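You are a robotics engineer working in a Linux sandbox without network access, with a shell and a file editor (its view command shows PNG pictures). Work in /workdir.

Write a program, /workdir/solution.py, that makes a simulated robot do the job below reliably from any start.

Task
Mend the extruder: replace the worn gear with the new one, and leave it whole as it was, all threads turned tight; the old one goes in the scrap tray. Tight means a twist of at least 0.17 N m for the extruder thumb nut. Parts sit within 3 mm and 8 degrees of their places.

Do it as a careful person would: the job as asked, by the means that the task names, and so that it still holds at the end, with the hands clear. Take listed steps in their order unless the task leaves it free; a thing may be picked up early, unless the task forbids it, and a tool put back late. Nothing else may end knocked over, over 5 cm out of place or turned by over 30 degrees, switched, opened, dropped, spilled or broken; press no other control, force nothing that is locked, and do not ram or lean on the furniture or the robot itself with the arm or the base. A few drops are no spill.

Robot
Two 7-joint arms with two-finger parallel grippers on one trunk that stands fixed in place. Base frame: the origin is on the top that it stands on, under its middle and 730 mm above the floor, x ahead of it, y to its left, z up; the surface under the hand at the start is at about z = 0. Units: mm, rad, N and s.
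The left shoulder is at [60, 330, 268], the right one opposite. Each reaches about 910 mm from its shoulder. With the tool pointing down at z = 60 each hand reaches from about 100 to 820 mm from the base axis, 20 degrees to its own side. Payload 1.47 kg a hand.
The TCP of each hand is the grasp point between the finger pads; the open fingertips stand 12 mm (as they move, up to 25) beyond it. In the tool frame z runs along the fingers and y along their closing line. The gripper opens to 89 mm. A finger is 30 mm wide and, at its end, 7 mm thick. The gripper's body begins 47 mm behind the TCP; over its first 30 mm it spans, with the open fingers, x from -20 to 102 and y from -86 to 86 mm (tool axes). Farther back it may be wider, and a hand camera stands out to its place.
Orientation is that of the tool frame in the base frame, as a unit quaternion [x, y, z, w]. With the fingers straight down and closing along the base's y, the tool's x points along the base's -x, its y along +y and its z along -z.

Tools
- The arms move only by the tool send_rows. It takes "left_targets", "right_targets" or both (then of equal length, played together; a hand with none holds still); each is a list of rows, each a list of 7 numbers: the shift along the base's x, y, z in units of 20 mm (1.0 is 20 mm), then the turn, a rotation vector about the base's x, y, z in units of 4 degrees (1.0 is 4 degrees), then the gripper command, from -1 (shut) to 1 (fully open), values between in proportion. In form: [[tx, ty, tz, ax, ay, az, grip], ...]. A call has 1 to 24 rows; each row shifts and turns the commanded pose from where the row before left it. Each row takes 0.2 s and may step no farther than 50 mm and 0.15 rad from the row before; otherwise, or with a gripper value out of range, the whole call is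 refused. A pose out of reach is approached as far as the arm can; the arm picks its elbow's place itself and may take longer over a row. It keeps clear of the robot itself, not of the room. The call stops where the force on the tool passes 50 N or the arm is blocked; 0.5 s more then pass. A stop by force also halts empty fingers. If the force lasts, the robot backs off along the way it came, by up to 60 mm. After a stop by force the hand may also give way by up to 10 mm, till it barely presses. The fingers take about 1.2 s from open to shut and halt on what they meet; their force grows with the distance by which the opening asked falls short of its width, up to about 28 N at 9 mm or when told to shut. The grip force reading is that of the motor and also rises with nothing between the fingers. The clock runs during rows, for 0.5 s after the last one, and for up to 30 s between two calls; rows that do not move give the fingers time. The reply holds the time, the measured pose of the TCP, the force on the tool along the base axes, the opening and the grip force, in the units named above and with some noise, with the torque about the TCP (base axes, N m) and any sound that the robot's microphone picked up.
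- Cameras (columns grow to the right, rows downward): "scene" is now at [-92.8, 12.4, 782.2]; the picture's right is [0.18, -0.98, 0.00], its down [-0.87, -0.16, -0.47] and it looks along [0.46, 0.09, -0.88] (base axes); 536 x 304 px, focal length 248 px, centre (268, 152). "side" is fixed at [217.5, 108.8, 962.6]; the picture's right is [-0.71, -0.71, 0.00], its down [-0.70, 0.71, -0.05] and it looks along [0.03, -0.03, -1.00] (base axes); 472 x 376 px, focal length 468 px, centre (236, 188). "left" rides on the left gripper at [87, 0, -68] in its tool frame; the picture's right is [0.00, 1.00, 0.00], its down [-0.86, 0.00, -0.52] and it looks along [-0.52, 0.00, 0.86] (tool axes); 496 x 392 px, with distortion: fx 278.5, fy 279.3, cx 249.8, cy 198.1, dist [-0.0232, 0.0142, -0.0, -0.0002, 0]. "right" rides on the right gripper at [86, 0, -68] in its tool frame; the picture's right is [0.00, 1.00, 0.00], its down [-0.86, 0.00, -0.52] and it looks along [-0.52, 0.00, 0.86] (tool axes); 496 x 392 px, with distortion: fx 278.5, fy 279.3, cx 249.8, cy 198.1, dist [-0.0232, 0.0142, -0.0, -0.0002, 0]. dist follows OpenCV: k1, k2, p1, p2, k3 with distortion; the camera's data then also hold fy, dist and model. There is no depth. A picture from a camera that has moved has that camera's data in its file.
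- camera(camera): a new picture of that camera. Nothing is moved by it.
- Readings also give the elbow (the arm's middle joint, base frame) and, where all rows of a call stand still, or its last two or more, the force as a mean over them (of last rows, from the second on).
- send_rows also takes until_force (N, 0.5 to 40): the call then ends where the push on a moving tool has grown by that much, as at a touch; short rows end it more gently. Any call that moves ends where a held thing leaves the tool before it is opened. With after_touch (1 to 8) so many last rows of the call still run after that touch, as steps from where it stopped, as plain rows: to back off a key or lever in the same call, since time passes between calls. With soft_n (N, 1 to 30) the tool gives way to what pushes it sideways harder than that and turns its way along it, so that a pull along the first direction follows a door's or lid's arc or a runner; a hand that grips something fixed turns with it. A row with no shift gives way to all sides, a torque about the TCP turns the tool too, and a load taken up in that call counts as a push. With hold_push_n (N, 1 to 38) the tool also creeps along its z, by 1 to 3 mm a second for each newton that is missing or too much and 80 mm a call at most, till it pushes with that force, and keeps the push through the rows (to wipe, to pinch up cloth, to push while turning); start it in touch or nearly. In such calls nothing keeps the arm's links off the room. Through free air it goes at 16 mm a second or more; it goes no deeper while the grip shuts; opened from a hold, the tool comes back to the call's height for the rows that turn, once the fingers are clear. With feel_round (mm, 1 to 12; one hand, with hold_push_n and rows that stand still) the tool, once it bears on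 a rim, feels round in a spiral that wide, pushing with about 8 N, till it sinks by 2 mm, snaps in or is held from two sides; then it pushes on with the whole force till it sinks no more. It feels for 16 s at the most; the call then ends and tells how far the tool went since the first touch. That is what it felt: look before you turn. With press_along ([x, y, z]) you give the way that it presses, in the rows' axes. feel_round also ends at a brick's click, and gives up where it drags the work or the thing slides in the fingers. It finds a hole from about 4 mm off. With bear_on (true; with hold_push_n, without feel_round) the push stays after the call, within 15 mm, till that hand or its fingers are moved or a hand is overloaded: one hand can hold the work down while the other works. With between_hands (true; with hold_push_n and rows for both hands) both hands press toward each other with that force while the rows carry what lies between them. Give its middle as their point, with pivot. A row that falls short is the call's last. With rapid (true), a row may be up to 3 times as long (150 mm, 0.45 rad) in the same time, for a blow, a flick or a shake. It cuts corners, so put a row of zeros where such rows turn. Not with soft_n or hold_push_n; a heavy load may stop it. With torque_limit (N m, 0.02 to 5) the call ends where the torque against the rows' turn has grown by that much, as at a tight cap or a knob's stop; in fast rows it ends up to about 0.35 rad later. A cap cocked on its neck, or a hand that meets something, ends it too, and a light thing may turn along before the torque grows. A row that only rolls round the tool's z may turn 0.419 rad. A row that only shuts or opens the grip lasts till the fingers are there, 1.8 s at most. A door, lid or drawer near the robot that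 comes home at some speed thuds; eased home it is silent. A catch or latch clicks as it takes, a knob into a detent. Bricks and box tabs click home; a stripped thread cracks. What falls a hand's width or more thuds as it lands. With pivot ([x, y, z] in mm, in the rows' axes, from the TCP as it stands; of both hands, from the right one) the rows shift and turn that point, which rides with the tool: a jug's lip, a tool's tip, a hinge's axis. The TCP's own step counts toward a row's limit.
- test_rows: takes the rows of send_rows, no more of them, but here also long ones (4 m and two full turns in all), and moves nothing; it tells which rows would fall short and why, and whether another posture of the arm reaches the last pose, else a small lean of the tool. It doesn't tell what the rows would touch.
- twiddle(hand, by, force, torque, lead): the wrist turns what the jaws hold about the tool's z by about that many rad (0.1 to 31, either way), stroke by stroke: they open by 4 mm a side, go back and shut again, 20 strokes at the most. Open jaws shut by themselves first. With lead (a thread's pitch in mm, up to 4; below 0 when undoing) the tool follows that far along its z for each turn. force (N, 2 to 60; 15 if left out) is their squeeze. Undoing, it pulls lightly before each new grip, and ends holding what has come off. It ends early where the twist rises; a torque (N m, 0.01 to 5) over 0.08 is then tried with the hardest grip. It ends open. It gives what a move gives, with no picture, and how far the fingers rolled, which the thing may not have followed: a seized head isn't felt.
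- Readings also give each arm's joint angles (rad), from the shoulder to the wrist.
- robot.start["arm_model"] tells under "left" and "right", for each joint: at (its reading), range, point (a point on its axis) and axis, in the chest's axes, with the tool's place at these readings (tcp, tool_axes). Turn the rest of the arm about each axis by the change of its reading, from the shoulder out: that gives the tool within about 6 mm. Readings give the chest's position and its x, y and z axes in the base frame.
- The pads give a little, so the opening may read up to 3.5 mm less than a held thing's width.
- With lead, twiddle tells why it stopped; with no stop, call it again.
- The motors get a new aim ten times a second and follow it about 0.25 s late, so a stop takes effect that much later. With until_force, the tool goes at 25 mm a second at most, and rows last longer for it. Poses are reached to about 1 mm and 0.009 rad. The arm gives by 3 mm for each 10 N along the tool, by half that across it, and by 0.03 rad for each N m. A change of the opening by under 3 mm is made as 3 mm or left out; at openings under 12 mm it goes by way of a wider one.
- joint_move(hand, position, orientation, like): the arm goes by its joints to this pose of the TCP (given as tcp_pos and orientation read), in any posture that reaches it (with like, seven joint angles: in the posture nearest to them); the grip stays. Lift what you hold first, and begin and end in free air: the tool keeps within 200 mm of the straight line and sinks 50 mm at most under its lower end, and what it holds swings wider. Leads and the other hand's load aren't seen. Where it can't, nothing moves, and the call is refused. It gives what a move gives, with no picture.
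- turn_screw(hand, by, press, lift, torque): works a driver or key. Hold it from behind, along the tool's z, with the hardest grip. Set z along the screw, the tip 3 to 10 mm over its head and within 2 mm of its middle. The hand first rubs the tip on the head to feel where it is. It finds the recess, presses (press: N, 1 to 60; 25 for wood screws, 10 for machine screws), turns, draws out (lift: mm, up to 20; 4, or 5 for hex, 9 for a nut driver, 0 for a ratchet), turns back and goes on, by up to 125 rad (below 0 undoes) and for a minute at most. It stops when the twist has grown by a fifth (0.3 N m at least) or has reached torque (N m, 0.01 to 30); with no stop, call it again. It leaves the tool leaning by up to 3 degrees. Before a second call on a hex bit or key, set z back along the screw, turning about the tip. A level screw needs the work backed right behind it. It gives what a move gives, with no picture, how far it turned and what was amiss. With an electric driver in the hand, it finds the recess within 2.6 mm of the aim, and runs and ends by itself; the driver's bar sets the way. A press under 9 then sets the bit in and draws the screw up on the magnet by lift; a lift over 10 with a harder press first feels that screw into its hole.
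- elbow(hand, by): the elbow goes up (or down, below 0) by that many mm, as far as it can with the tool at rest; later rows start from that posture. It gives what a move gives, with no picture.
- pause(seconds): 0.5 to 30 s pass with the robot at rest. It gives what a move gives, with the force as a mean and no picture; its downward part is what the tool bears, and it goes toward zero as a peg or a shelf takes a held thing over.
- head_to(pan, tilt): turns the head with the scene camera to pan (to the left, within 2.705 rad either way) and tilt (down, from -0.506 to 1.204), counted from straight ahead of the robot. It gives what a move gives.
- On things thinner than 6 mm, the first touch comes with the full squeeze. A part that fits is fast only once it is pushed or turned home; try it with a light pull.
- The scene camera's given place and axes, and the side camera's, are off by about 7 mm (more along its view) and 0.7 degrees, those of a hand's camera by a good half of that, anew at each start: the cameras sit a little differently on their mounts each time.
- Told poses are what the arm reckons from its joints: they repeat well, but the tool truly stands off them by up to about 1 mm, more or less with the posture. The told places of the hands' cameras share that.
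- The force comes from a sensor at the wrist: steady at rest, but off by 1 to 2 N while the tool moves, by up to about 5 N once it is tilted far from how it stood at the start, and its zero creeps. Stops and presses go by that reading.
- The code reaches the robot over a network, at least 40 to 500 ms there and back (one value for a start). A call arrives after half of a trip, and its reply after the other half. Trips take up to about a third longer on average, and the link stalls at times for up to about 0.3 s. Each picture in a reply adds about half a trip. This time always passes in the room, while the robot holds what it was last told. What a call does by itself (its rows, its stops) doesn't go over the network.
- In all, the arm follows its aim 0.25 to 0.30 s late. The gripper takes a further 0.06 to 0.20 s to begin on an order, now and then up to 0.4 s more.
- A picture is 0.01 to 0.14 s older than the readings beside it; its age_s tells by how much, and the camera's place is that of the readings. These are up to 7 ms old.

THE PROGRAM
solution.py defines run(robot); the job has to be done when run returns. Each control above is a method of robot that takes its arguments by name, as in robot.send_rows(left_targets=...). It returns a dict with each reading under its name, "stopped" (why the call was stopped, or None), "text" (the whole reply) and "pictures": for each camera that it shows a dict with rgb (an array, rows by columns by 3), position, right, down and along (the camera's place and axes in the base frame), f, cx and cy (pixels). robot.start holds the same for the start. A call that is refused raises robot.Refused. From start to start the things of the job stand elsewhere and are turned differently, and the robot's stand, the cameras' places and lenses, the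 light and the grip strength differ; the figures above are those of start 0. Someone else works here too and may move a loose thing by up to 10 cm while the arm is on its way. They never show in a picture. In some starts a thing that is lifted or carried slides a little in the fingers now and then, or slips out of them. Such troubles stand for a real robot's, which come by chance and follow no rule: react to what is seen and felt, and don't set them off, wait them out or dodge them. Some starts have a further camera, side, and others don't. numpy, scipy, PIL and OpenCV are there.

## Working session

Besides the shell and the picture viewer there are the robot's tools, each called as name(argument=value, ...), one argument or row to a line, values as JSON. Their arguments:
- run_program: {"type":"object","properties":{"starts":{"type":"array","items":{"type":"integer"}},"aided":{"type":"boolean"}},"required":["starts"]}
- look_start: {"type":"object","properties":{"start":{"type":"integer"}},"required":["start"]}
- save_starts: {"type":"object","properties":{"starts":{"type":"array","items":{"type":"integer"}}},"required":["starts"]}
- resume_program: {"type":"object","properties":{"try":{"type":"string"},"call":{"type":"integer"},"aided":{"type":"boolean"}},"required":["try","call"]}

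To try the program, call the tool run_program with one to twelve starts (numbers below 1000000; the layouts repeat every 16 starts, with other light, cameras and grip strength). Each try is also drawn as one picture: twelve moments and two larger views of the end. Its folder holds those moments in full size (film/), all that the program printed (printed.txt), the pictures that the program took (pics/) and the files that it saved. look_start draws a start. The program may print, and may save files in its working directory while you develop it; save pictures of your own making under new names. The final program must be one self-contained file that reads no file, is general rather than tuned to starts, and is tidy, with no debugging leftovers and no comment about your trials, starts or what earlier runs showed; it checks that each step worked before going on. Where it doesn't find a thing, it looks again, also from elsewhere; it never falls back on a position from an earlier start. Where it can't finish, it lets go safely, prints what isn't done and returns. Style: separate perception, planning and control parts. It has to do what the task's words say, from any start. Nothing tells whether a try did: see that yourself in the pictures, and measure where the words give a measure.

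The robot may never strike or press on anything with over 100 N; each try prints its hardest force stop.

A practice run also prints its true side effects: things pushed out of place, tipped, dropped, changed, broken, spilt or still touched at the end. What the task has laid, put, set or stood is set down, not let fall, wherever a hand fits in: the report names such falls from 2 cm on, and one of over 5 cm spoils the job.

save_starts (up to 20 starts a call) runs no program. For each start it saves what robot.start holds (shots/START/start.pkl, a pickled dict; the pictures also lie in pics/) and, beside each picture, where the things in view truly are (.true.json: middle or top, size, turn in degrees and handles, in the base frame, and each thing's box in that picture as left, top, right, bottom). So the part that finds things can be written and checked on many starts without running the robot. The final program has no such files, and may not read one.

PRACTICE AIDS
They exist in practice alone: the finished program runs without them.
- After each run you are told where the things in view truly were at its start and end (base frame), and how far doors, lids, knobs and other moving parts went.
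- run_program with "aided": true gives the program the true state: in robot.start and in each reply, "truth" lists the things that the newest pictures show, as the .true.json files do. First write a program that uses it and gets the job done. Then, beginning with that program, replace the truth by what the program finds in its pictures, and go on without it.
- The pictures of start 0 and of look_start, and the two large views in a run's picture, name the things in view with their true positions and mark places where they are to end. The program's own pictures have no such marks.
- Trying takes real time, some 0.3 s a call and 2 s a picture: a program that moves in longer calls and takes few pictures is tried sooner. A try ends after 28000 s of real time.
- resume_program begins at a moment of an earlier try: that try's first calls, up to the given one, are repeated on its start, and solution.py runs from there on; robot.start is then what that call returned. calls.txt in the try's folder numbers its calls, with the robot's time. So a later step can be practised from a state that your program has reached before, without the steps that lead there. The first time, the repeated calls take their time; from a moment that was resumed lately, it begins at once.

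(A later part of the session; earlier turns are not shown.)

View /workdir/m2.png

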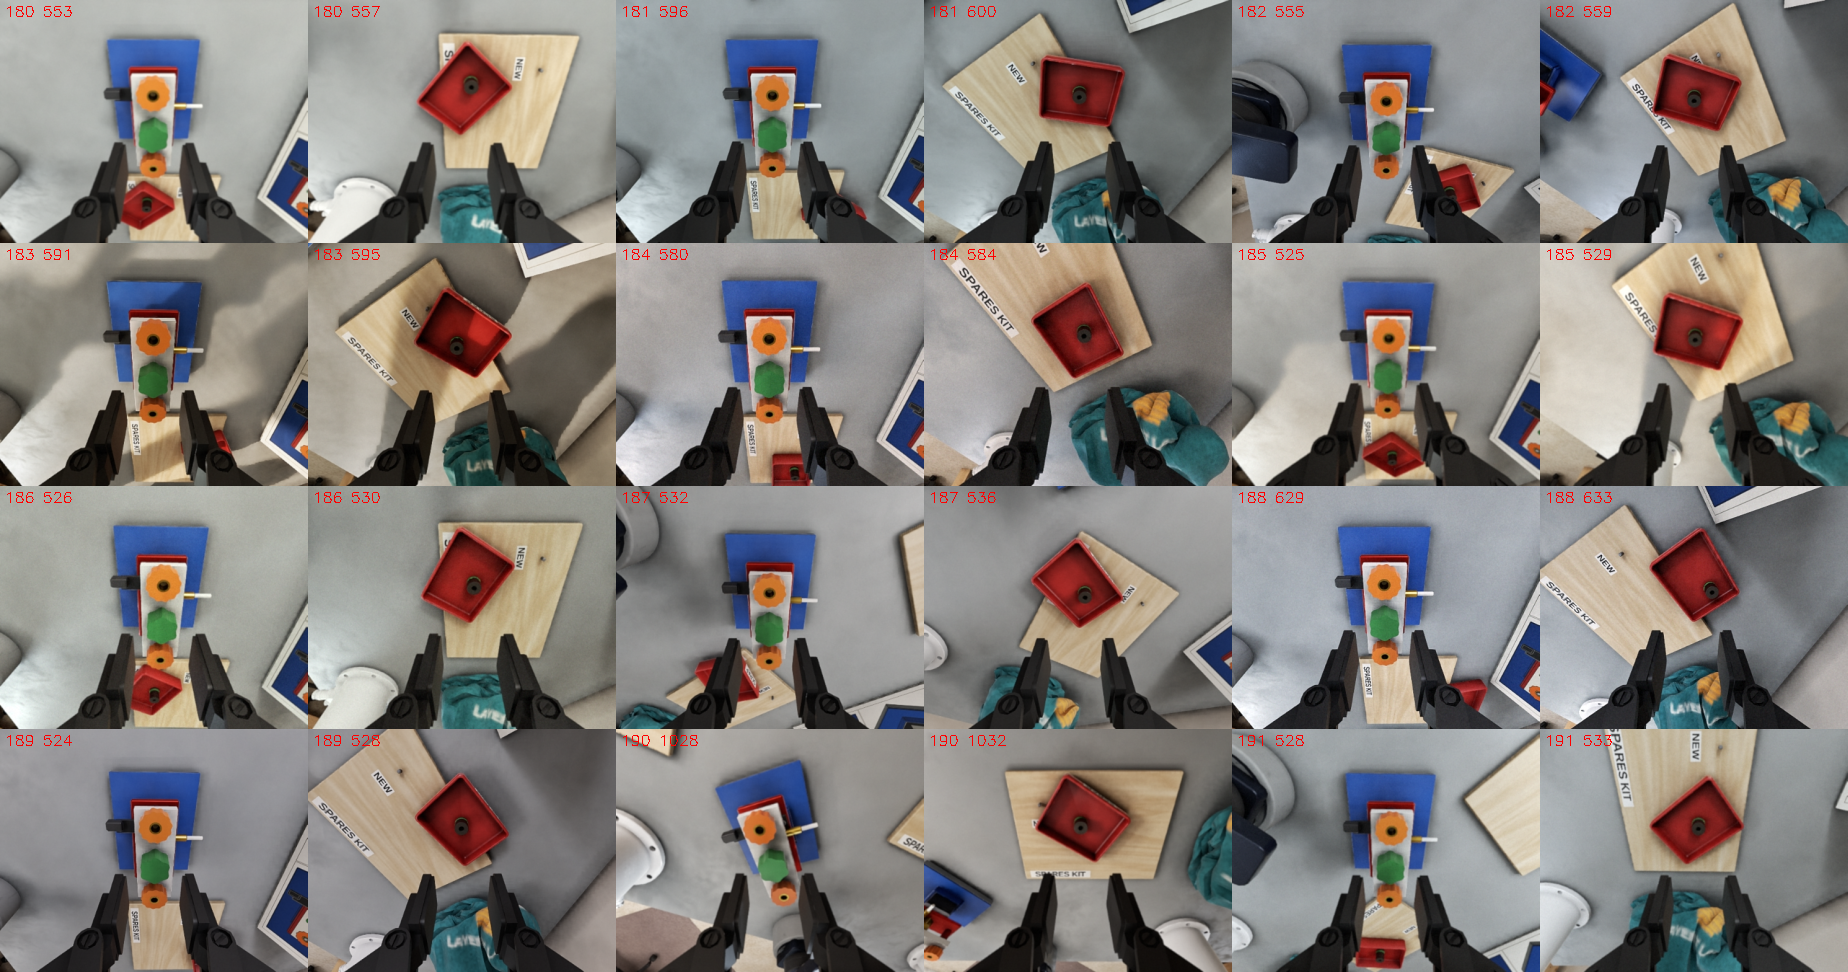

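```bash
cd /workdir; cat src/c_vision.py; sed -n 130,290p src/e_plan.py
```

```text
# ======================================================================================
# Perception: pictures, and the fitting of shapes to them
# ======================================================================================

CELL = 2.
GRID = np.stack(np.broadcast_arrays(np.arange(20., 680., CELL)[:, None], np.arange(-420., 520., CELL), 0.), -1)
COLOUR_LEVEL = {'blue': 0.16, 'green': 0.09, 'red': 0.3, 'orange': 0.3, 'brass': 0.42}
PATCH_LEVELS = {'blue': (0.14, 0.22), 'green': (0.12, 0.2), 'red': (0.27, 0.42), 'orange': (0.42, 0.56),
                'brass': (0.4, 0.58), 'white': (2.55, 2.75), 'dark': (-2.4, -2.2)}


def ramp(values, low, high):
    return np.clip((values - low) / (high - low), 0., 1.)


def balanced(rgb):
    """The picture, smoothed a little, with its greys made neutral and of a fixed brightness."""
    image = cv2.GaussianBlur(rgb.astype(np.float32), (0, 0), 0.6)
    pixels = image[::4, ::4].reshape(-1, 3)
    high, low = pixels.max(1), pixels.min(1)
    greys = pixels[(high - low < 0.2 * high) & (high > 70) & (high < 245)]
    if len(greys) < 100:
        return image
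    cast = np.median(greys / greys.mean(1, keepdims=True), 0)
    return (image / cast * 160. / np.clip(np.median(greys), 110., 200.)).astype(np.float32)


def colour_score(image, colour):
    """How much each pixel is of that colour, from 0 to about 1."""
    r, g, b = np.moveaxis(image, -1, 0)
    if colour == 'blue':
        return ((b - np.maximum(r, g)) / (b + 20.)).clip(0.)
    if colour == 'green':
        return ((g - np.maximum(r, b)) / (g + 20.)).clip(0.)
    if colour == 'white':
        return np.log(np.minimum(np.minimum(r, g), b) + 20.) / 2
    if colour == 'dark':
        return -np.log(np.maximum(np.maximum(r, g), b) + 20.) / 2
    strength = ((r - b) / (r + 15.)).clip(0.)
    hue = (g - b) / np.maximum(r - b, 1.)
    if colour == 'red':
        return strength * ramp(hue, 0.22, 0.12)
    if colour == 'orange':
        return strength * ramp(hue, 0.12, 0.24) * ramp(hue, 0.78, 0.66)
    return strength * ramp(hue, 0.44, 0.54) * ramp(hue, 1.1, 0.9)


def told_pose(picture):
    axes = Rotation.from_matrix(np.array([picture[key] for key in ('right', 'down', 'along')]).T)
    return Pose(picture['position'], axes.as_matrix())


class View:
    """One picture with its camera; for a hand's camera also the tool's pose and opening."""

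    def __init__(self, picture, tool=None, opening=0., correction=None):
        self.image = balanced(picture['rgb'])
        self.told = told_pose(picture)
        self.camera = self.told @ (correction or Pose())
        self.focal = np.array([picture['f'], picture.get('fy', picture['f'])], float)
        self.centre = np.array([picture['cx'], picture['cy']], float)
        self.radial = np.array(picture.get('dist', (0., 0.))[:2], float)
        self.tool, self.opening = tool, round(opening * 2) / 2
        self.scores = {}

    def score(self, colour):
        if colour not in self.scores:
            self.scores[colour] = colour_score(self.image, colour).astype(np.float32)
        return self.scores[colour]

    def bulge(self, flat):
        square = np.minimum((flat ** 2).sum(-1, keepdims=True), 2.)
        return 1. + self.radial[0] * square + self.radial[1] * square ** 2

    def project(self, points, camera=None):
        local = (camera or self.camera).inner(points)
        flat = local[..., :2] / np.maximum(local[..., 2:], 1.)
        return flat * self.bulge(flat) * self.focal + self.centre

    def on_level(self, pixels, z):
        """Where the rays through these pixels meet the height z."""
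        seen = (np.asarray(pixels, float) - self.centre) / self.focal
        flat = seen / self.bulge(seen / self.bulge(seen))
        rays = np.concatenate([flat, np.ones_like(flat[..., :1])], -1) @ self.camera.axes.T
        return self.camera.place + rays * (z - self.camera.place[2]) / np.minimum(rays[..., 2:], -0.02)

    def shows(self, points, border=3.):
        """Which of the points lie in the picture and not behind a finger."""
        pixels = self.project(points)
        shown = ((pixels > border) & (pixels < np.array(self.image.shape[1::-1]) - 1 - border)).all(-1)
        if self.tool is not None:
            local, eye = self.tool.inner(points), self.tool.inner(self.camera.place)
            for piece in finger_pieces(self.opening):
                shown &= ~piece.hides(local, eye, 1.)
        return shown

    def sample(self, plane, pixels):
        pixels = np.asarray(pixels, np.float32)
        return cv2.remap(plane, pixels[..., 0], pixels[..., 1], cv2.INTER_LINEAR, borderMode=cv2.BORDER_REPLICATE)

    def plan(self, plane, z, solids=()):
        """A picture plane redrawn on the grid at height z, and the cells that no finger or solid hides."""
        clear = np.ones(self.image.shape[:2], np.uint8)
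        fingers = [] if self.tool is None else mounted(finger_pieces(self.opening), self.tool)
        for piece, pose in [*fingers, *solids]:
            corners = pose.outer(piece.corners)
            if self.camera.inner(corners)[:, 2].min() > 5.:
                cv2.fillConvexPoly(clear, cv2.convexHull(self.project(corners).astype(np.int32)), 0)
        clear = cv2.erode(clear, np.ones((7, 7), np.uint8), borderValue=0)
        pixels = self.project(GRID + z * UP)
        return self.sample(plane, pixels), self.sample(clear, pixels) > 0


def find_edges(view, colour, pixels, normals, reach):
    """Along each normal, the offset in pixels at which the colour ends; nan where it doesn't."""
    steps = np.arange(-reach - 2., reach + 2.01, 0.5)
    line = pixels[:, None] + normals[:, None] * steps[:, None]
    score, rgb = view.sample(view.score(colour), line), view.sample(view.image, line)
    inside, drop = score[:, :-8], score[:, :-8] - score[:, 8:]
    slope = np.linalg.norm(rgb[:, 5:-3] - rgb[:, 3:-5], axis=2)
    if colour in COLOUR_LEVEL:
        plausible = (inside > COLOUR_LEVEL[colour]) & (drop > 0.25 * inside)
    else:
        plausible = drop > (0.02 if colour == 'white' else 0.12)
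    strength = np.sqrt(slope * drop.clip(0.)) * plausible * np.exp(-0.5 * (steps[4:-4] / reach) ** 2)
    rows, best = np.arange(len(pixels)), strength.argmax(1)
    middle = best.clip(1, strength.shape[1] - 2)
    before, peak, after = (strength[rows, middle + k] for k in (-1, 0, 1))
    fine = 0.25 * (before - after) / np.minimum(before - 2 * peak + after, -1e-9)
    return np.where((peak > 0) & (best == middle), steps[4:-4][middle] + fine.clip(-0.25, 0.25), np.nan)


@dataclass
class Edges:
    """Points of a model's contour in one view, and where the picture has them."""
    view: View
    points: np.ndarray
    normals: np.ndarray
    found: np.ndarray
    colours: np.ndarray

    def misses(self, pose, camera=None):
        return ((self.view.project(pose.outer(self.points), camera) - self.found) * self.normals).sum(1)


def trace(view, model, pose, reach, others=()):
    """Looks for the visible contour of a model, a list of (piece, pose), near where it should be."""
    eye = view.camera.place
    scene = [(piece, pose @ mount) for piece, mount in model] + list(others)
    gathered = [(np.zeros((0, 3)), np.zeros((0, 2)), np.zeros((0, 2)), np.zeros(0, str))]
    for piece, placed in scene[:len(model)]:
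        if piece.colour is None:
            continue
        points, tangents, outward = piece.contour(placed.inner(eye))
        points, tangents, outward = placed.outer(points), tangents @ placed.axes.T, outward @ placed.axes.T
        clear = view.shows(points + 0.7 * outward, reach + 3.)
        for other, where in scene:
            if (other, where) != (piece, placed) and clear.any():
                touching = isinstance(piece, Hole) and np.allclose(where.place, placed.place)
                clear &= ~other.hides(where.inner(points), where.inner(eye), -0.3 if touching else 0.8)
        if not clear.any():
            continue
        points, tangents, outward = points[clear], tangents[clear], outward[clear]
        pixels = view.project(points)
        normals = unit(view.project(points + 0.1 * tangents) - pixels)[:, ::-1] * [1., -1.]
        normals *= np.sign(((view.project(points + 0.1 * outward) - pixels) * normals).sum(1, keepdims=True) + 1e-9)
        offsets = find_edges(view, piece.colour, pixels, normals, reach)
        gathered.append((pose.inner(points), normals, pixels + normals * offsets[:, None],
                         np.full(len(points), piece.colour)))
    return Edges(view, *map(np.concatenate, zip(*gathered)))


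@dataclass
class Fit:
    pose: Pose
    support: float
    count: int
    correction: Pose = None

    @property
    def good(self):
        return self.count >= 12 and self.support >= 0.6

    @property
    def merit(self):
        return self.count * (2 * self.support - 1)


def fit(views, model, pose, freedom, reaches=(6., 3., 2.), others=(), camera_freedom=(0.,) * 6):
    """Moves the model until its contour lies on the pictures' edges.

    freedom is how far the pose may be off, along and about its own axes; camera_freedom is the same
    for the camera on its mount. The support is the share of the contour that the pictures bear out.
    """
    spread = np.array([*freedom, *camera_freedom], float)
    free = spread > 0
    start, mount = pose, views[0].told.inverse() @ views[0].camera
    correction, values = mount, np.zeros(free.sum())

    def unpack(values):
        step = np.zeros(12)
        step[free] = values * spread[free]
        return start.nudged(step[:6]), mount.nudged(step[6:])

    def misses(edges, pose, correction):
        return np.concatenate([e.misses(pose, e.view.told @ correction) for e in edges])

    def cost(values, edges, weights):
        return np.r_[weights * np.nan_to_num(misses(edges, *unpack(values))), 2. * values]

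    for reach in reaches:
        edges = [trace(view, model, pose, reach, others) for view in views]
        for _ in range(3 if free.any() else 0):
            weights = np.nan_to_num(1. / np.hypot(1., misses(edges, pose, correction) / (0.25 * reach)))
            here = cost(values, edges, weights)
            slopes = np.array([cost(values + d, edges, weights) - here for d in 0.01 * np.eye(len(values))]) / 0.01
            values = values - np.linalg.solve(slopes @ slopes.T, slopes @ here)
            pose, correction = unpack(values)
        for view in views:
            view.camera = view.told @ correction
    off = np.abs(misses(edges, pose, correction))
    return Fit(pose, float((off < 1.2).sum() / max(len(off), 1)), len(off), correction)


def scan(view, colour, z, length, width, allowed=True, solids=(), most=3):
    """The places at height z that look most like a patch of that colour and size, best first."""
    likeness = ramp(view.score(colour), *PATCH_LEVELS[colour])
    plan, seen = view.plan(likeness * (view.score('red') < 0.25) if colour == 'dark' else likeness, z, solids)
    plan = np.where(seen, plan, np.median(plan[seen]) if seen.any() else 0.).astype(np.float32)
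    rim = 0.15 * width + 6.
    size = int((np.hypot(length, width) / 2 + rim) / CELL) + 2
    steps = np.arange(-size, size + 1) * CELL
    offsets = np.stack(np.broadcast_arrays(steps[:, None], steps, 0.), -1)
    yaws = np.arange(0., 180., 6.) if length > width else [0.]
    scores = []
    for yaw in yaws:
        beyond = (np.abs(offsets @ turn(UP, yaw))[..., :2] - [length / 2, width / 2]).max(-1)
        inside, around = beyond < 0, (beyond >= 0) & (beyond < rim)
        scores.append(cv2.filter2D(plan, -1, (inside / inside.sum() - around / around.sum()).astype(np.float32)))
    best, which = np.max(scores, 0) * allowed, np.argmax(scores, 0)
    found = []
    while len(found) < most and best.max() > 0.17:
        cell = np.unravel_index(best.argmax(), best.shape)
        found.append(upright(GRID[cell] + z * UP, yaws[which[cell]]))
        best[np.linalg.norm(GRID - GRID[cell], axis=-1) < 0.9 * width] = 0.
    return found


def teeth_side(views, pose):
    """Which half of a gear shows the stripes of its teeth: 1 for +z, -1 for -z, 0 if unclear."""
    angles = np.radians(np.arange(-50., 50.1))
    window = np.cos(1.8 * angles) ** 2
    waves = np.exp(1j * np.array([[20.], [22.], [24.]]) * angles) * window / window.sum()
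    energy = {1: 1e-6, -1: 1e-6}
    for view in views:
        around = angles + np.radians(bearing(pose.inner(view.camera.place)))
        for side in energy:
            heights = side * np.arange(2., 7.6, 0.5)[:, None]
            band = pose.outer(np.stack(np.broadcast_arrays(8.6 * np.cos(around), 8.6 * np.sin(around), heights), -1))
            if view.shows(band.reshape(-1, 3)).mean() < 0.98:
                return 0
            light = np.log(view.sample(view.image, view.project(band)).sum(-1) + 30.).mean(0)
            energy[side] += (np.abs(waves @ (light - np.polyval(np.polyfit(angles, light, 2), angles))) ** 2).mean()
    return int(energy[1] > 5 * energy[-1]) - int(energy[-1] > 5 * energy[1])
            hidden = any(piece.hides(at.inner([point]), at.inner(eye), 4.)[0] for piece, at in solids
                         if piece.distance(at.inner(point)) > 4.) and point[2] < 40.
            options.append((cost + 100. * alike + 40. * hidden, pose))
    return with_risk(scene, options, opening, solids)


def open_width(part):
    return part.shape.width + 12.


def tilt_rise(part):
    """How much taller a loose cover is at its middle for lying tilted."""
    return COVER.girth(part.pose.axes[2]) - COVER.height if part.shape is COVER else 0.


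def grasp_poses(scene, part):
    """Grasps from above. A part that lies is best taken with its top towards the camera and off the pads'
    middle, since the hand can then lean over to stand it up."""
    pose, tips = scene.pose_of(part), part.tips
    if part.state == SEATED:
        yaws = [(0., pose.yaw + a) for a in range(0, 360, 30 if part.shape is NUT else 180)]
        offsets = [(0., 0.)]
    elif pose.tilt < 8. or part.shape is COVER:
        yaws = [(0.1 * abs(wrap(a, 180.)) * (part.shape is SPINNER), pose.yaw + a)
                for a in range(0, 360, 180 if part.shape is COVER else 15)]
        offsets = [(0., 0.), (25., 4.), (25., -4.), (50., 8.), (50., -8.)]
        tips -= tilt_rise(part) / 2
    else:
        tips = max(-5., lowest(part, pose) + 3. - pose.place[2])
        away = bearing(-pose.axes[:, 2])
        yaws = [(0., away), (90., away + 180.), (130., away + 90.), (130., away - 90.)]
        yaws = [(0., a) for a in range(0, 360, 30)] if pose.tilt > 172. else yaws
        offsets = [(0., 9.), (10., 11.), (10., 7.), (90., 0.), (100., -8.)]
    middle = pose.place + (tips + tip_reach(part.shape.width)) * UP
    return [(first + second, hand_pose(middle - offset * heading(yaw), yaw))
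            for first, yaw in yaws for second, offset in offsets]


def grasp_room(scene, part, shift=0.):
    """The most room that any grasp of a loose part leaves the hand, if the part is shifted by that much."""
    solids = scene.solids(without=[part])
    return max(gaps(scene, pose.shifted(shift), open_width(part), solids)[1] for _, pose in grasp_poses(scene, part))


def needs_dragging(scene, part):
    """Whether a part is the cover, and has come to stand on edge or to lie where the fingers have no room."""
    down = part.shape is COVER and part.state == LOOSE and part.pose.place[2] < BRACKET.bottom
    return down and (on_edge(part.pose) or grasp_room(scene, part) < 1.)


def pinning_poses(scene, part):
    """Poses in which shut fingers stand on a flat part, best along it and on its middle."""
    pose = scene.pose_of(part)
    over = pose.raised(part.shape.girth(pose.axes[2]) / 2 + tip_reach(0.))
    return [(abs(x) + 0.2 * abs(wrap(angle, 180.)), hand_pose(over.outer((x, 0., 0.)), pose.yaw + angle))
            for x in (0., 25., -25.) for angle in range(0, 360, 30)]


def way_out(scene, part):
    """The shift that gets a flat part clear soonest and leaves room to grasp it; if on edge, it tips over."""
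    outline, solids = part.shape.body.outline, scene.solids(without=[part])
    rim = part.pose.outer(np.c_[outline, np.zeros(len(outline))])
    rim[:, 2] = lowest(part, part.pose) + 6.

    def merit(shift):
        on_the_way = [room(scene, rim + share * shift, solids)[1] for share in (0.3, 0.6, 1.)]
        return np.mean(on_the_way) + grasp_room(scene, part, shift)

    angles = (90., -90.) if on_edge(part.pose) else range(0, 360, 15)
    return max((40. * heading(part.pose.yaw + angle) for angle in angles), key=merit)


def held_squarely(part):
    """Whether a held part can go on its seat as it is; a nut has to lie on the axis that the hand rolls about."""
    return (FLIP @ part.pose).tilt < 8. and (part.shape is not NUT or np.hypot(*part.pose.place[:2]) < 2.)


def seating_poses(scene, part):
    """Poses that bring a held part to its seat, best turned as it was."""
    seat, period = scene.extruder @ part.seat, part.shape.period
    if part.shape in (COVER, SPINNER):
        natural = seat.yaw - (hand_pose((0., 0., 0.), 0.) @ part.pose).yaw
        yaws = [(60. * (spin != 0.), natural + spin) for spin in np.arange(0., 360., period)]
    else:
        yaws = [(0., seat.yaw + a) for a in range(0, 360, 30 if part.shape is NUT else 180)]
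    return [(cost, hand_pose(seat.place - hand_pose((0., 0., 0.), yaw).outer(part.pose.place), yaw))
            for cost, yaw in yaws]


def free_spots(scene, part, shoulders):
    """Bare places near the extruder with room all around, and where the hand may turn as it likes."""
    cells, radius, least = GRID[::5, ::5].reshape(-1, 3), part.shape.width / 2, part.shape.length / 2 + 10.
    cells = cells[scene.ground.at(scene.ground.to_covered, cells) > least]
    bare = scene.ground.at(scene.ground.to_covered, cells) - radius
    costs = 0.08 * np.linalg.norm(cells - scene.extruder.place, axis=1) + 1.5 * (30. - bare).clip(0.)
    for piece, pose in scene.solids(without=[part]) + scene.strays:
        gap = piece.distance(pose.inner(cells + pose.outer(piece.middle)[2] * UP))
        costs += 2. * ((60. if piece is FOOT else 35.) + radius - gap).clip(0.) + 1000. * (gap < least)
    own, other = (np.linalg.norm((cells - shoulder)[:, :2], axis=1) for shoulder in shoulders)
    costs += 0.5 * np.clip([own - 560., 330. - own], 0., None).sum(0)
    costs += np.clip([220. - np.linalg.norm(cells, axis=1), outwards(cells) - 450., 290. - other], 0., None).sum(0)
    costs += 0.3 * (70. - scene.ground.at(scene.ground.to_clutter, cells)).clip(0.)
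    spots = []
    while len(spots) < 16 and costs.min(initial=1000.) < 1000.:
        spots.append((costs.min(), cells[costs.argmin()]))
        costs = costs + 1000. * (np.linalg.norm(cells - spots[-1][1], axis=1) < 35.)
    return spots


def set_down_poses(scene, part, spots, right_it):
    """Poses that rest a held part on one of the spots, with the hand leaning if that stands the part up.

    The hand leans no more than it must for the part to tip the rest of the way when it is let go.
    """
    top = part.pose.axes[:, 2]
    needed = np.degrees(np.arctan2(top[0], -top[2]))
    enough = np.interp(needed % 360., (0., 45., 90., 120.), (0., 45., 60., 68.))
    lean = enough if needed > 0. or needed < -160. else needed * (needed > -20.)
    leans = [(0., lean), (150., 0.)] if right_it and abs(top[1]) < 0.5 and abs(needed) > 3. else [(0., 0.)]
    options = []
    for first, lean in leans:
        for yaw in range(0, 360, 30):
            tool = hand_pose((0., 0., 0.), yaw, lean)
            held = tool @ part.pose
            options += [(first + second, tool.shifted(spot - [*held.place[:2], lowest(part, held)]))
                        for second, spot in spots]
    return [(cost + wrist_risk(scene, pose), pose)
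            for cost, pose in with_risk(scene, options, open_width(part), scene.solids())]


def scrapping_poses(scene, part):
    """Poses that rest a held part in the tray; where that overhangs its board, on the side that doesn't."""
    spots = [(0.4 * np.hypot(x, y), scene.tray.outer((x, y, TRAY_FLOOR)))
             for x, y in ((0., 0.), (18., 0.), (-18., 0.), (0., 10.), (0., -10.))]
    borne = [(cost + max(scene.ground.at(scene.ground.to_covered, spot), -70.), spot) for cost, spot in spots]
    return set_down_poses(scene, part, borne, False)


def holding_poses(scene, shoulder, working_hand):
    """Poses in which shut fingers bear on the extruder's base, as far in from its edge as there is room."""
    spots = [(-min(65. - abs(x), 50. - abs(y)), scene.extruder.outer((x, y, BASE.top)))
             for x in (-54., -46., -38., 0., 38., 46., 54.) for y in (-39., 0., 39.) if abs(x) + abs(y) > 0.]
    solids = [(piece, pose) for piece, pose in scene.solids() if piece is not FOOT] + working_hand
    homeward, options = bearing(shoulder - scene.extruder.place), []
    for yaw in [yaw for yaw in scene.extruder.yaw + np.arange(0., 360., 30.) if abs(wrap(yaw - homeward)) < 120.]:
        for lean, twist in ((50., 90.), (50., -90.), (35., 90.), (35., -90.), (28., 180.), (16., 180.)):
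            tool = hand_pose((0., 0., 0.), yaw, lean).spun(twist)
            tips = tool.outer(np.vstack([piece.corners for piece in finger_pieces(0.)]))
            contact = tips[tips[:, 2] < tips[:, 2].min() + 0.5].mean(0)
            wrist = scene.extruder.place - 300. * tool.axes[:, 2]
            awkward = 0.15 * abs(wrap(yaw - homeward)) + 0.2 * max(220. - wrist[0], 0.)
            poses = [(cost + awkward, tool.shifted(spot - contact)) for cost, spot in spots]
            roomy = [option for option in with_risk(scene, poses, 0., solids, 6., 4.)
                     if gaps(scene, option[1].raised(8.), 0., solids)[0] > 3.]
            options += sorted(roomy, key=lambda option: option[0])[:1]
    return options


def backed_off(pose):
    """Where a leaning hand comes in from."""
    return pose.shifted(140. * heading(bearing(-pose.axes[:, 2])) + 60. * UP)
```

```bash
cd /workdir; cat dev/t_172b.py; cat dev/lib2.py; ls runs/*/views.pkl | wc -l; ls runs/*/views.pkl | tr '\n' ' ' | cut -c1-1500; cat runs/034_start190/pics/151_right.json; nproc
```

```text
__name__='x'; exec(open('/workdir/dev/t_172.py').read())
_fp=Scene.fit_part; L=[]
def fp(s,*a,**k):
    r=_fp(s,*a,**k); L.append(r); return r
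Scene.fit_part=fp
def best(): 
    r=sorted(L,key=lambda r:-r.merit)[:2]; L.clear(); return ' | '.join(map(F,r))
t=time.time(); c.state=LOST; print('perched',sc.find_perched(c,[V(377,89.,C),V(382,46.,C)]),best(),'%.1fs'%(time.time()-t)); PER=c.pose
for n,w in ((377,89.),(382,46.),(384,46.)): print(n,F(sc.fit_level(c,V(n,w,C),PER))); L.clear()
c.state=LOST; print('none',sc.find_perched(c,[V(395,89.,C),V(398,89.,C)]),best())
close=[]
for n in NS:
    if n>390:
        v=told_pose(pic(n))@M.inverse()
        if v.place[2]<160 and apart(v.place,(203,140))<45: close.append((n,round(hand_yaw(v)),v.place[:2].round()))
print([(n,y) for n,y,_ in close][:40])
for (a,ya,pa),(b,yb,pb) in list(zip(close,close[1:])):
    if b-a<12 and a<1000:
        c.state=LOST; vs=[V(a,89.,C),V(b,89.,C)]; near=np.array([*pa,12.])
        print(a,b,ya,yb,[len(sc.sightings(c,v,within(near,60.))) for v in vs],sc.identify(c,vs,near),best())
for pose in (PER,Pose((203,140,17),turn(UP,103)@turn((1,0,0),90)),upright((204,84,4),-92)):
    c.state,c.pose=LOOSE,pose; g=grasp_poses(sc,c)[0][1]; ih=g.inverse()@pose
    print(on_edge(pose),'room %.1f'%grasp_room(sc,c),g.place.round(1),'span %.1f %.1f'%(COVER.girth(ih.axes[1]),COVER.girth(turned_on_edge(ih).axes[1])),'rise %.1f'%tilt_rise(c),way_out(sc,c).round(),pinning_poses(sc,c)[0][1].place.round(1),len(with_risk(sc,pinning_poses(sc,c),0.,sc.solids(without=[c]))))
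c.state=LOST; print('flat',sc.identify(c,[V(356,89.,C),V(359,89.,C)],np.array([407,210,12.])),c.pose.place,c.pose.tilt,best())
for a,b in ((22,25),(29,33)):
    c.state=LOST; print('seated cover as perched?',sc.find_perched(c,[V(a,89.,C),V(b,89.,C)]),best())
import numpy as np, cv2, pickle, builtins
from scipy.spatial.transform import Rotation as Rot
_log=open('log.txt','w')
def print(*a,**k): builtins.print(*a,**k,file=_log); _log.flush()
np.set_printoptions(suppress=True, precision=2, linewidth=200)
DOWN = Rot.from_quat([0, 1, 0, 0])
SHOTS=[]
class H:
    def __init__(s, robot, hand):
        s.r, s.h = robot, hand
        s.take(robot.start); s.p=s.pos.copy(); s.yaw=s.myaw(-s.q[6]*57.3-115 if hand=='right' else s.q[6]*57.3-157)
        s.w = s.width if s.gf<3 else 0
    def myaw(s, near):
        x=s.rot.apply([-1,0,0]); y=np.degrees(np.arctan2(x[1],x[0])); return near+(y-near+180)%360-180
    def take(s, o):
        s.o=o; h=s.h
        s.pos=np.array(o[h+'_tcp_pos'],float); s.rot=Rot.from_quat(o[h+'_orientation']); s.width=o[h+'_width']; s.gf=o[h+'_grip_force']
        s.F=np.array(o[h+'_wrist_force']); s.T=np.array(o[h+'_ft_torque']); s.q=o[h+'_joint angles']; return o
    def row(s,d=(0,0,0),a=0.): return [d[0]/20,d[1]/20,d[2]/20,0,0,a/4,float(np.clip(s.w/44.5-1,-1,1))]
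    def send(s, rows, **kw):
        rows=[list(map(float,r)) for r in rows]; A=np.array(rows); d=A[:,:3].sum(0)*20; a=A[:,5].sum()*4
        o=s.take(s.r.send_rows(**{s.h+'_targets':rows},**kw))
        if o['stopped']:
            n=np.linalg.norm(d)
            if n>0: s.p=s.p+d/n*np.dot(s.pos-s.p,d/n)
            s.yaw=s.myaw(s.yaw+a/2) if a else s.yaw
        else: s.p=s.p+d; s.yaw+=a
        if 'out of reach' in o['text']: print('SHORT',s.extra()); s.p=s.pos.copy(); s.yaw=s.myaw(s.yaw-a/2)
        return o
    def line(s,p=None,yaw=None,step=45.,frm=None):
        p0,y0=frm or (s.p,s.yaw)
        d=np.zeros(3) if p is None else np.array(p,float)-p0; a=0. if yaw is None else yaw-y0
        n=int(max(1,np.ceil(np.linalg.norm(d)/step),np.ceil(abs(a)/8.4)))
        return [s.row(d/n,a/n)]*n
    def go(s,p=None,yaw=None,step=45.,w=None,hold=0,**kw):
        if w is not None: s.w=w
        rows=s.line(p,yaw,step)+[s.row()]*hold
        while rows:
            o=s.send(rows[:24],**kw); rows=rows[24:]
            if o['stopped']: break
        return o
    def z(s,z,**kw): return s.go([s.p[0],s.p[1],z],**kw)
    def rollrows(s,a,dz=0.,rate=23.9):
        n=int(max(1,np.ceil(abs(a)/rate))); return [s.row((0,0,dz/n),a/n)]*n
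    def roll(s,a,dz=0.,rate=23.9,**kw): return s.send(s.rollrows(a,dz,rate),**kw)
    def over(s,xy,yaw,z=150,w=None):
        if w is not None: s.w=w
        rows=[]; p,y=s.p.copy(),s.yaw
        if p[2]<z-1: q=np.array([p[0],p[1],z]); rows+=s.line(q); p=q
        q=np.array([xy[0],xy[1],z]); n=int(max(1,np.ceil(np.linalg.norm(q-p)/45)))
        a=float(np.clip(yaw-y,-8.4*n,8.4*n)); rows+=s.line(q,y+a,frm=(p,y))
        if abs(yaw-y-a)>0.01: rows+=s.rollrows(yaw-y-a)
        while rows: s.send(rows[:24]); rows=rows[24:]
    def look(s,tag=''):
        o=s.r.camera(camera=s.h); s.seen=o.get('truth')
        SHOTS.append(dict(tag=tag,pos=s.pos,quat=s.rot.as_quat(),width=s.width,q=s.q,pic=o['pictures'][s.h],truth=o.get('truth')))
        return o
    def extra(s):
        skip=('time','left_','right_','chest','head pan','left joints','right joints','truth')
        return ' | '.join(l for l in s.o['text'].split('\n') if not l.startswith(skip)).replace("the commanded pose now lies on the row's line, as far along as the tool got",'').replace('the force on the tool changed by as much as was asked','touch').replace(' (right hand)','')[:260]
    def show(s,tag='',*names):
        t=''
        for th in s.o.get('truth') or []:
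            if any(n in th['name'] for n in names): t+=' <%s %s %s t%s>'%(th['name'].split()[-1],[int(v) for v in th['centre']],int(th['yaw']),th['tilt'])
        print(tag,'t',s.o['time'],s.pos,'e',(s.pos-s.p).round(1),'y%.0f'%s.yaw,'q7 %.2f'%s.q[6],'F',s.F,'T',s.T,'w',s.width,s.extra(),t)
    def find(s,name,near=None):
        T=[t for t in (s.seen or []) if name in t['name']]
        if near is not None: T.sort(key=lambda t:np.linalg.norm(np.array(t['centre'][:2])-near[:2]))
        return np.array(T[0]['centre']),T[0]['yaw']
def finish():
    pickle.dump(SHOTS,open('shots.pkl','wb'))
51
runs/010_start0/views.pkl runs/010_start12/views.pkl runs/010_start2/views.pkl runs/010_start6/views.pkl runs/012_start17/views.pkl runs/012_start19/views.pkl runs/012_start20/views.pkl runs/012_start21/views.pkl runs/012_start23/views.pkl runs/012_start24/views.pkl runs/012_start25/views.pkl runs/012_start26/views.pkl runs/012_start27/views.pkl runs/012_start29/views.pkl runs/012_start30/views.pkl runs/012_start31/views.pkl runs/016_start32/views.pkl runs/016_start34/views.pkl runs/016_start35/views.pkl runs/016_start37/views.pkl runs/016_start38/views.pkl runs/016_start41/views.pkl runs/016_start43/views.pkl runs/016_start44/views.pkl runs/016_start45/views.pkl runs/016_start46/views.pkl runs/016_start47/views.pkl runs/017_start33/views.pkl runs/017_start34/views.pkl runs/017_start36/views.pkl runs/017_start37/views.pkl runs/017_start39/views.pkl runs/017_start40/views.pkl runs/017_start42/views.pkl runs/017_start46/views.pkl runs/026_start101/views.pkl runs/026_start102/views.pkl runs/026_start103/views.pkl runs/026_start107/views.pkl runs/026_start108/views.pkl runs/026_start110/views.pkl runs/026_start111/views.pkl runs/026_start114/views.pkl runs/026_start117/views.pkl runs/026_start119/views.pkl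 runs/026_start87/views.pkl runs/026_start98/views.pkl runs/029_start140/views.pkl runs/030_start140/views.pkl runs/032_start172/views.pkl runs/033_start172/views.pkl 
{"position": [434.8, 192.0, 132.4], "right": [0.4256, -0.9049, 0.0006], "down": [-0.7747, -0.364, 0.517], "along": [-0.4676, -0.2205, -0.856], "f": 278.5, "cx": 249.8, "cy": 198.1, "fy": 279.3, "dist": [-0.0232, 0.0142, -0.0, -0.0002, 0], "model": "radial", "age_s": 0.093}2
```

```bash
cd /workdir; cat dev/t_172.py; echo ------; cat dev/vw.py; echo ------; cat dev/t_flip.py; echo -----; cat dev/t_032.py | head -30; sed -n 1,60p src/b_geometry.py
```

```text
exec(open('/workdir/dev/dv.py').read())
import json
RUN='runs/031_start172'
def pic(n):
    p=json.load(open(f'{RUN}/pics/{n:03d}_right.json')); p['rgb']=cv2.imread(f'{RUN}/pics/{n:03d}_right.png')[...,::-1].copy(); return p
M=told_pose(dict(position=[86,0,-68],right=[0,1,0],down=[-0.857,0,-0.515],along=[-0.515,0,0.857]))
def V(n,w=89.,c=None):
    p=pic(n); return View(p,told_pose(p)@M.inverse(),w,c)
NS=sorted(int(f.split('/')[-1].split('_')[0]) for f in glob.glob(RUN+'/pics/*_right.png'))
cal=[n for n in NS[:14] if 215<pic(n)['position'][2]<245][:4]
sc=Scene(); sc.extruder=upright((279,127,0),-90); print(cal,sc.calibrate([V(n) for n in cal]),sc.extruder.place,sc.extruder.yaw,sc.correction.place,Rotation.from_matrix(sc.correction.axes).as_rotvec(degrees=True))
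for p in sc.parts: p.state=LOST
sc.new.state=SEATED; C=sc.correction; c=sc.cover
def F(r): return '%.2f/%d %s t%.0f y%.0f'%(r.support,r.count,r.pose.place.round(1),r.pose.tilt,r.pose.yaw)
if __name__=='__main__':
  for n,w in ((377,89.),(382,46.),(392,89.)):
    v=V(n,w,C); sc.track_extruder(v); print(n,sc.rise_of(c,v),F(sc.fit_part(c,[v],sc.extruder@c.seat,(0.3,0.3,3.,0.,0.,3.))))
  for n,w in ((377,89.),(382,46.),(392,89.),(395,89.),(398,89.),(402,89.),(405,89.),(412,89.),(415,89.)):
    print(n,[(q.place[:2].round(),round(q.yaw)) for q in sc.sightings(c,V(n,w,C),within((250,130),150.))])
------
# usage: vw.py cols scale crop|- run:idx ...   (draws stored looks with the believed scene)
exec(open('/workdir/dev/dv.py').read())
def loadv(run):
    p=run if run.startswith('/') else '/workdir/runs/'+run
    D=pickle.load(open(p+'/views.pkl','rb'))
    for s in D['shots']: s['pic']['rgb']=cv2.imdecode(s['pic']['rgb'],1)
    return D
def scene_at(s):
    sc=Scene(); st=s['state']; U=lambda p:None if p is None else Pose(*p)
    sc.extruder,sc.tray,sc.correction=U(st['extruder']),U(st['tray']),U(st['correction'])
    for p,(a,b,c,d) in zip(sc.parts,st['parts']): p.state,p.rise,p.pose,p.outline=a,b,U(c),U(d)
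    return sc
def vw(s):
    if 'tool' not in s: return View(s['pic'])
    return View(s['pic'],Pose(*s['tool']),s['width'],Pose(*s['state']['correction']))
if __name__=='__main__':
    cols,sc=int(sys.argv[1]),float(sys.argv[2]); crop=None if sys.argv[3]=='-' else eval(sys.argv[3]); ims=[]; C={}
    for a in sys.argv[4:]:
        r,idx=a.rsplit(':',1); D=C.setdefault(r,None) or loadv(r); C[r]=D
        for i in idx.split(','):
            im=draw(vw(D['shots'][int(i)]),sc=sc,crop=crop,tag='%s:%s'%(r[-7:],i)); ims.append(im if not ims else cv2.resize(im,ims[0].shape[1::-1]))
    sheet(ims,cols)
------
# ---- dev only: resume from 028_start140 call 325
def _job(robot):
    fitter = Fitter(robot); sc = fitter.scene
    fitter.hand.asked = 89.
    sc.extruder = upright((277.3, 126.8, 0.), -89.5); sc.tray = upright((430, -128, 20), -90.)
    sc.correction = Pose((-2.13, 2.94, 4.71), Rotation.from_rotvec((0.221, -0.346, -0.302), degrees=True).as_matrix())
    sc.new.state = SEATED
    sc.worn.state, sc.worn.pose = LOOSE, upright((430, -128, 23))
    for p, at in ((sc.spinner, (409, 100, 7.5)), (sc.nuts[0], (410, 30, 6.5)), (sc.nuts[1], (399, 160, 6.5))): p.state, p.pose = LOOSE, upright(at)
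    sc.cover.state, sc.cover.pose = LOOSE, upright((204, 84, 4), -92.)
    for v in fitter.scout.views_of(sc.extruder.place, ABOVE_ALL, 3): sc.ground.add(v, sc.solids())
    print('cover', persist(fitter, lambda: fitter.install(sc.cover)))
    global grasp_poses, set_down_poses
    gp, sp = grasp_poses, set_down_poses
    def flipped(part):
        import copy; q = copy.copy(part); q.pose = part.pose @ FLIP; return q
    def as_flipped(scene, part, *a):
        keep = part.pose; part.pose = keep @ FLIP
        try: return (sp if a else gp)(scene, part, *a)
        finally: part.pose = keep
    for part in (sc.nuts[0], sc.spinner):
        part.state = LOST; fitter.scout.find_part(part)
        grasp_poses = set_down_poses = as_flipped
        for i in range(3):
            try: fitter.remove(part)
            except Setback as e: print('turning over:', e); fitter.withdraw()
            print('over', part.name, part.state, _P(part.pose), _true(part.name, part.pose.place))
            if part.state == LOOSE and part.pose.tilt > 160: break
        grasp_poses, set_down_poses = gp, sp
        print('back', part.name, persist(fitter, lambda: fitter.stand_up(part)), _P(part.pose), _true(part.name, part.pose.place))
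_run = _job
_hook(Fitter, 'drag_clear', before=lambda s, p: _log('* drag', _P(p.pose), _true(p.name, p.pose.place)))
_hook(Fitter, 'park', lambda s, r, p: print('parked', p.name, _P(p.pose), _true(p.name, p.pose.place)))
-----
exec(open('/workdir/dev/dv.py').read())
D=pickle.load(open('/workdir/runs/032_start172/views.pkl','rb'))['shots']
def mk(s):
    p=dict(s['pic']); p['rgb']=cv2.imdecode(p['rgb'],1); st=s['state']; C=Pose(*st['correction'])
    return View(p,Pose(*s['tool']),s['width'],C)
import re
log=open('/workdir/runs/032_start172/log.txt').read().split('\n'); looks=[]
for l in log:
    m=re.search(r'look (\d+)',l)
    if m: looks.append(int(m.group(1)))
    m=re.search(r'identify cover \[\s*([-\d.]+)\s+([-\d.]+)',l)
    if m and 'True' in l:
        sc=Scene(); st=D[looks[-1]]['state']; sc.extruder=Pose(*st['extruder'])
        for p in sc.parts: p.state=LOST
        sc.new.state=SEATED; c=sc.cover; near=np.array([float(m.group(1)),float(m.group(2)),12.])
        for k in (2,3):
            if sc.identify(c,[mk(D[looks[-k]]),mk(D[looks[-1]])],near): break
        print(l[:12],c.pose and (c.pose.place.round(1),round(c.pose.tilt,1)),l[l.find('True'):][:90])
# ======================================================================================
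# Geometry: poses, and the shapes of the things and of the hand
# ======================================================================================

UP = np.array([0., 0., 1.])


def heading(angle):
    return np.array([np.cos(np.radians(angle)), np.sin(np.radians(angle)), 0.])


def bearing(vector):
    return float(np.degrees(np.arctan2(vector[1], vector[0])))


def wrap(angle, period=360.):
    return (angle + period / 2) % period - period / 2


def turn(axis, angle):
    return Rotation.from_rotvec(np.radians(angle) * np.asarray(axis, float)).as_matrix()


def unit(vectors):
    return vectors / np.maximum(np.linalg.norm(vectors, axis=-1, keepdims=True), 1e-9)


def apart(a, b):
    """Distance between two points as seen from above."""
    return float(np.hypot(a[0] - b[0], a[1] - b[1]))


class Pose:
    """A place and three axes (the columns of a rotation matrix)."""

    def __init__(self, place=(0., 0., 0.), axes=None):
        self.place = np.array(place, float)
        self.axes = np.eye(3) if axes is None else np.array(axes, float)

    def __matmul__(self, other):
        return Pose(self.outer(other.place), self.axes @ other.axes)

    def inverse(self):
        return Pose(-self.place @ self.axes, self.axes.T)

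    def outer(self, points):
        return np.asarray(points, float) @ self.axes.T + self.place

    def inner(self, points):
        return (np.asarray(points, float) - self.place) @ self.axes

    def shifted(self, by):
        return Pose(self.place + by, self.axes)

    def raised(self, by):
        return self.shifted(by * UP)

    def at_height(self, z):
        return self.raised(z - self.place[2])
```

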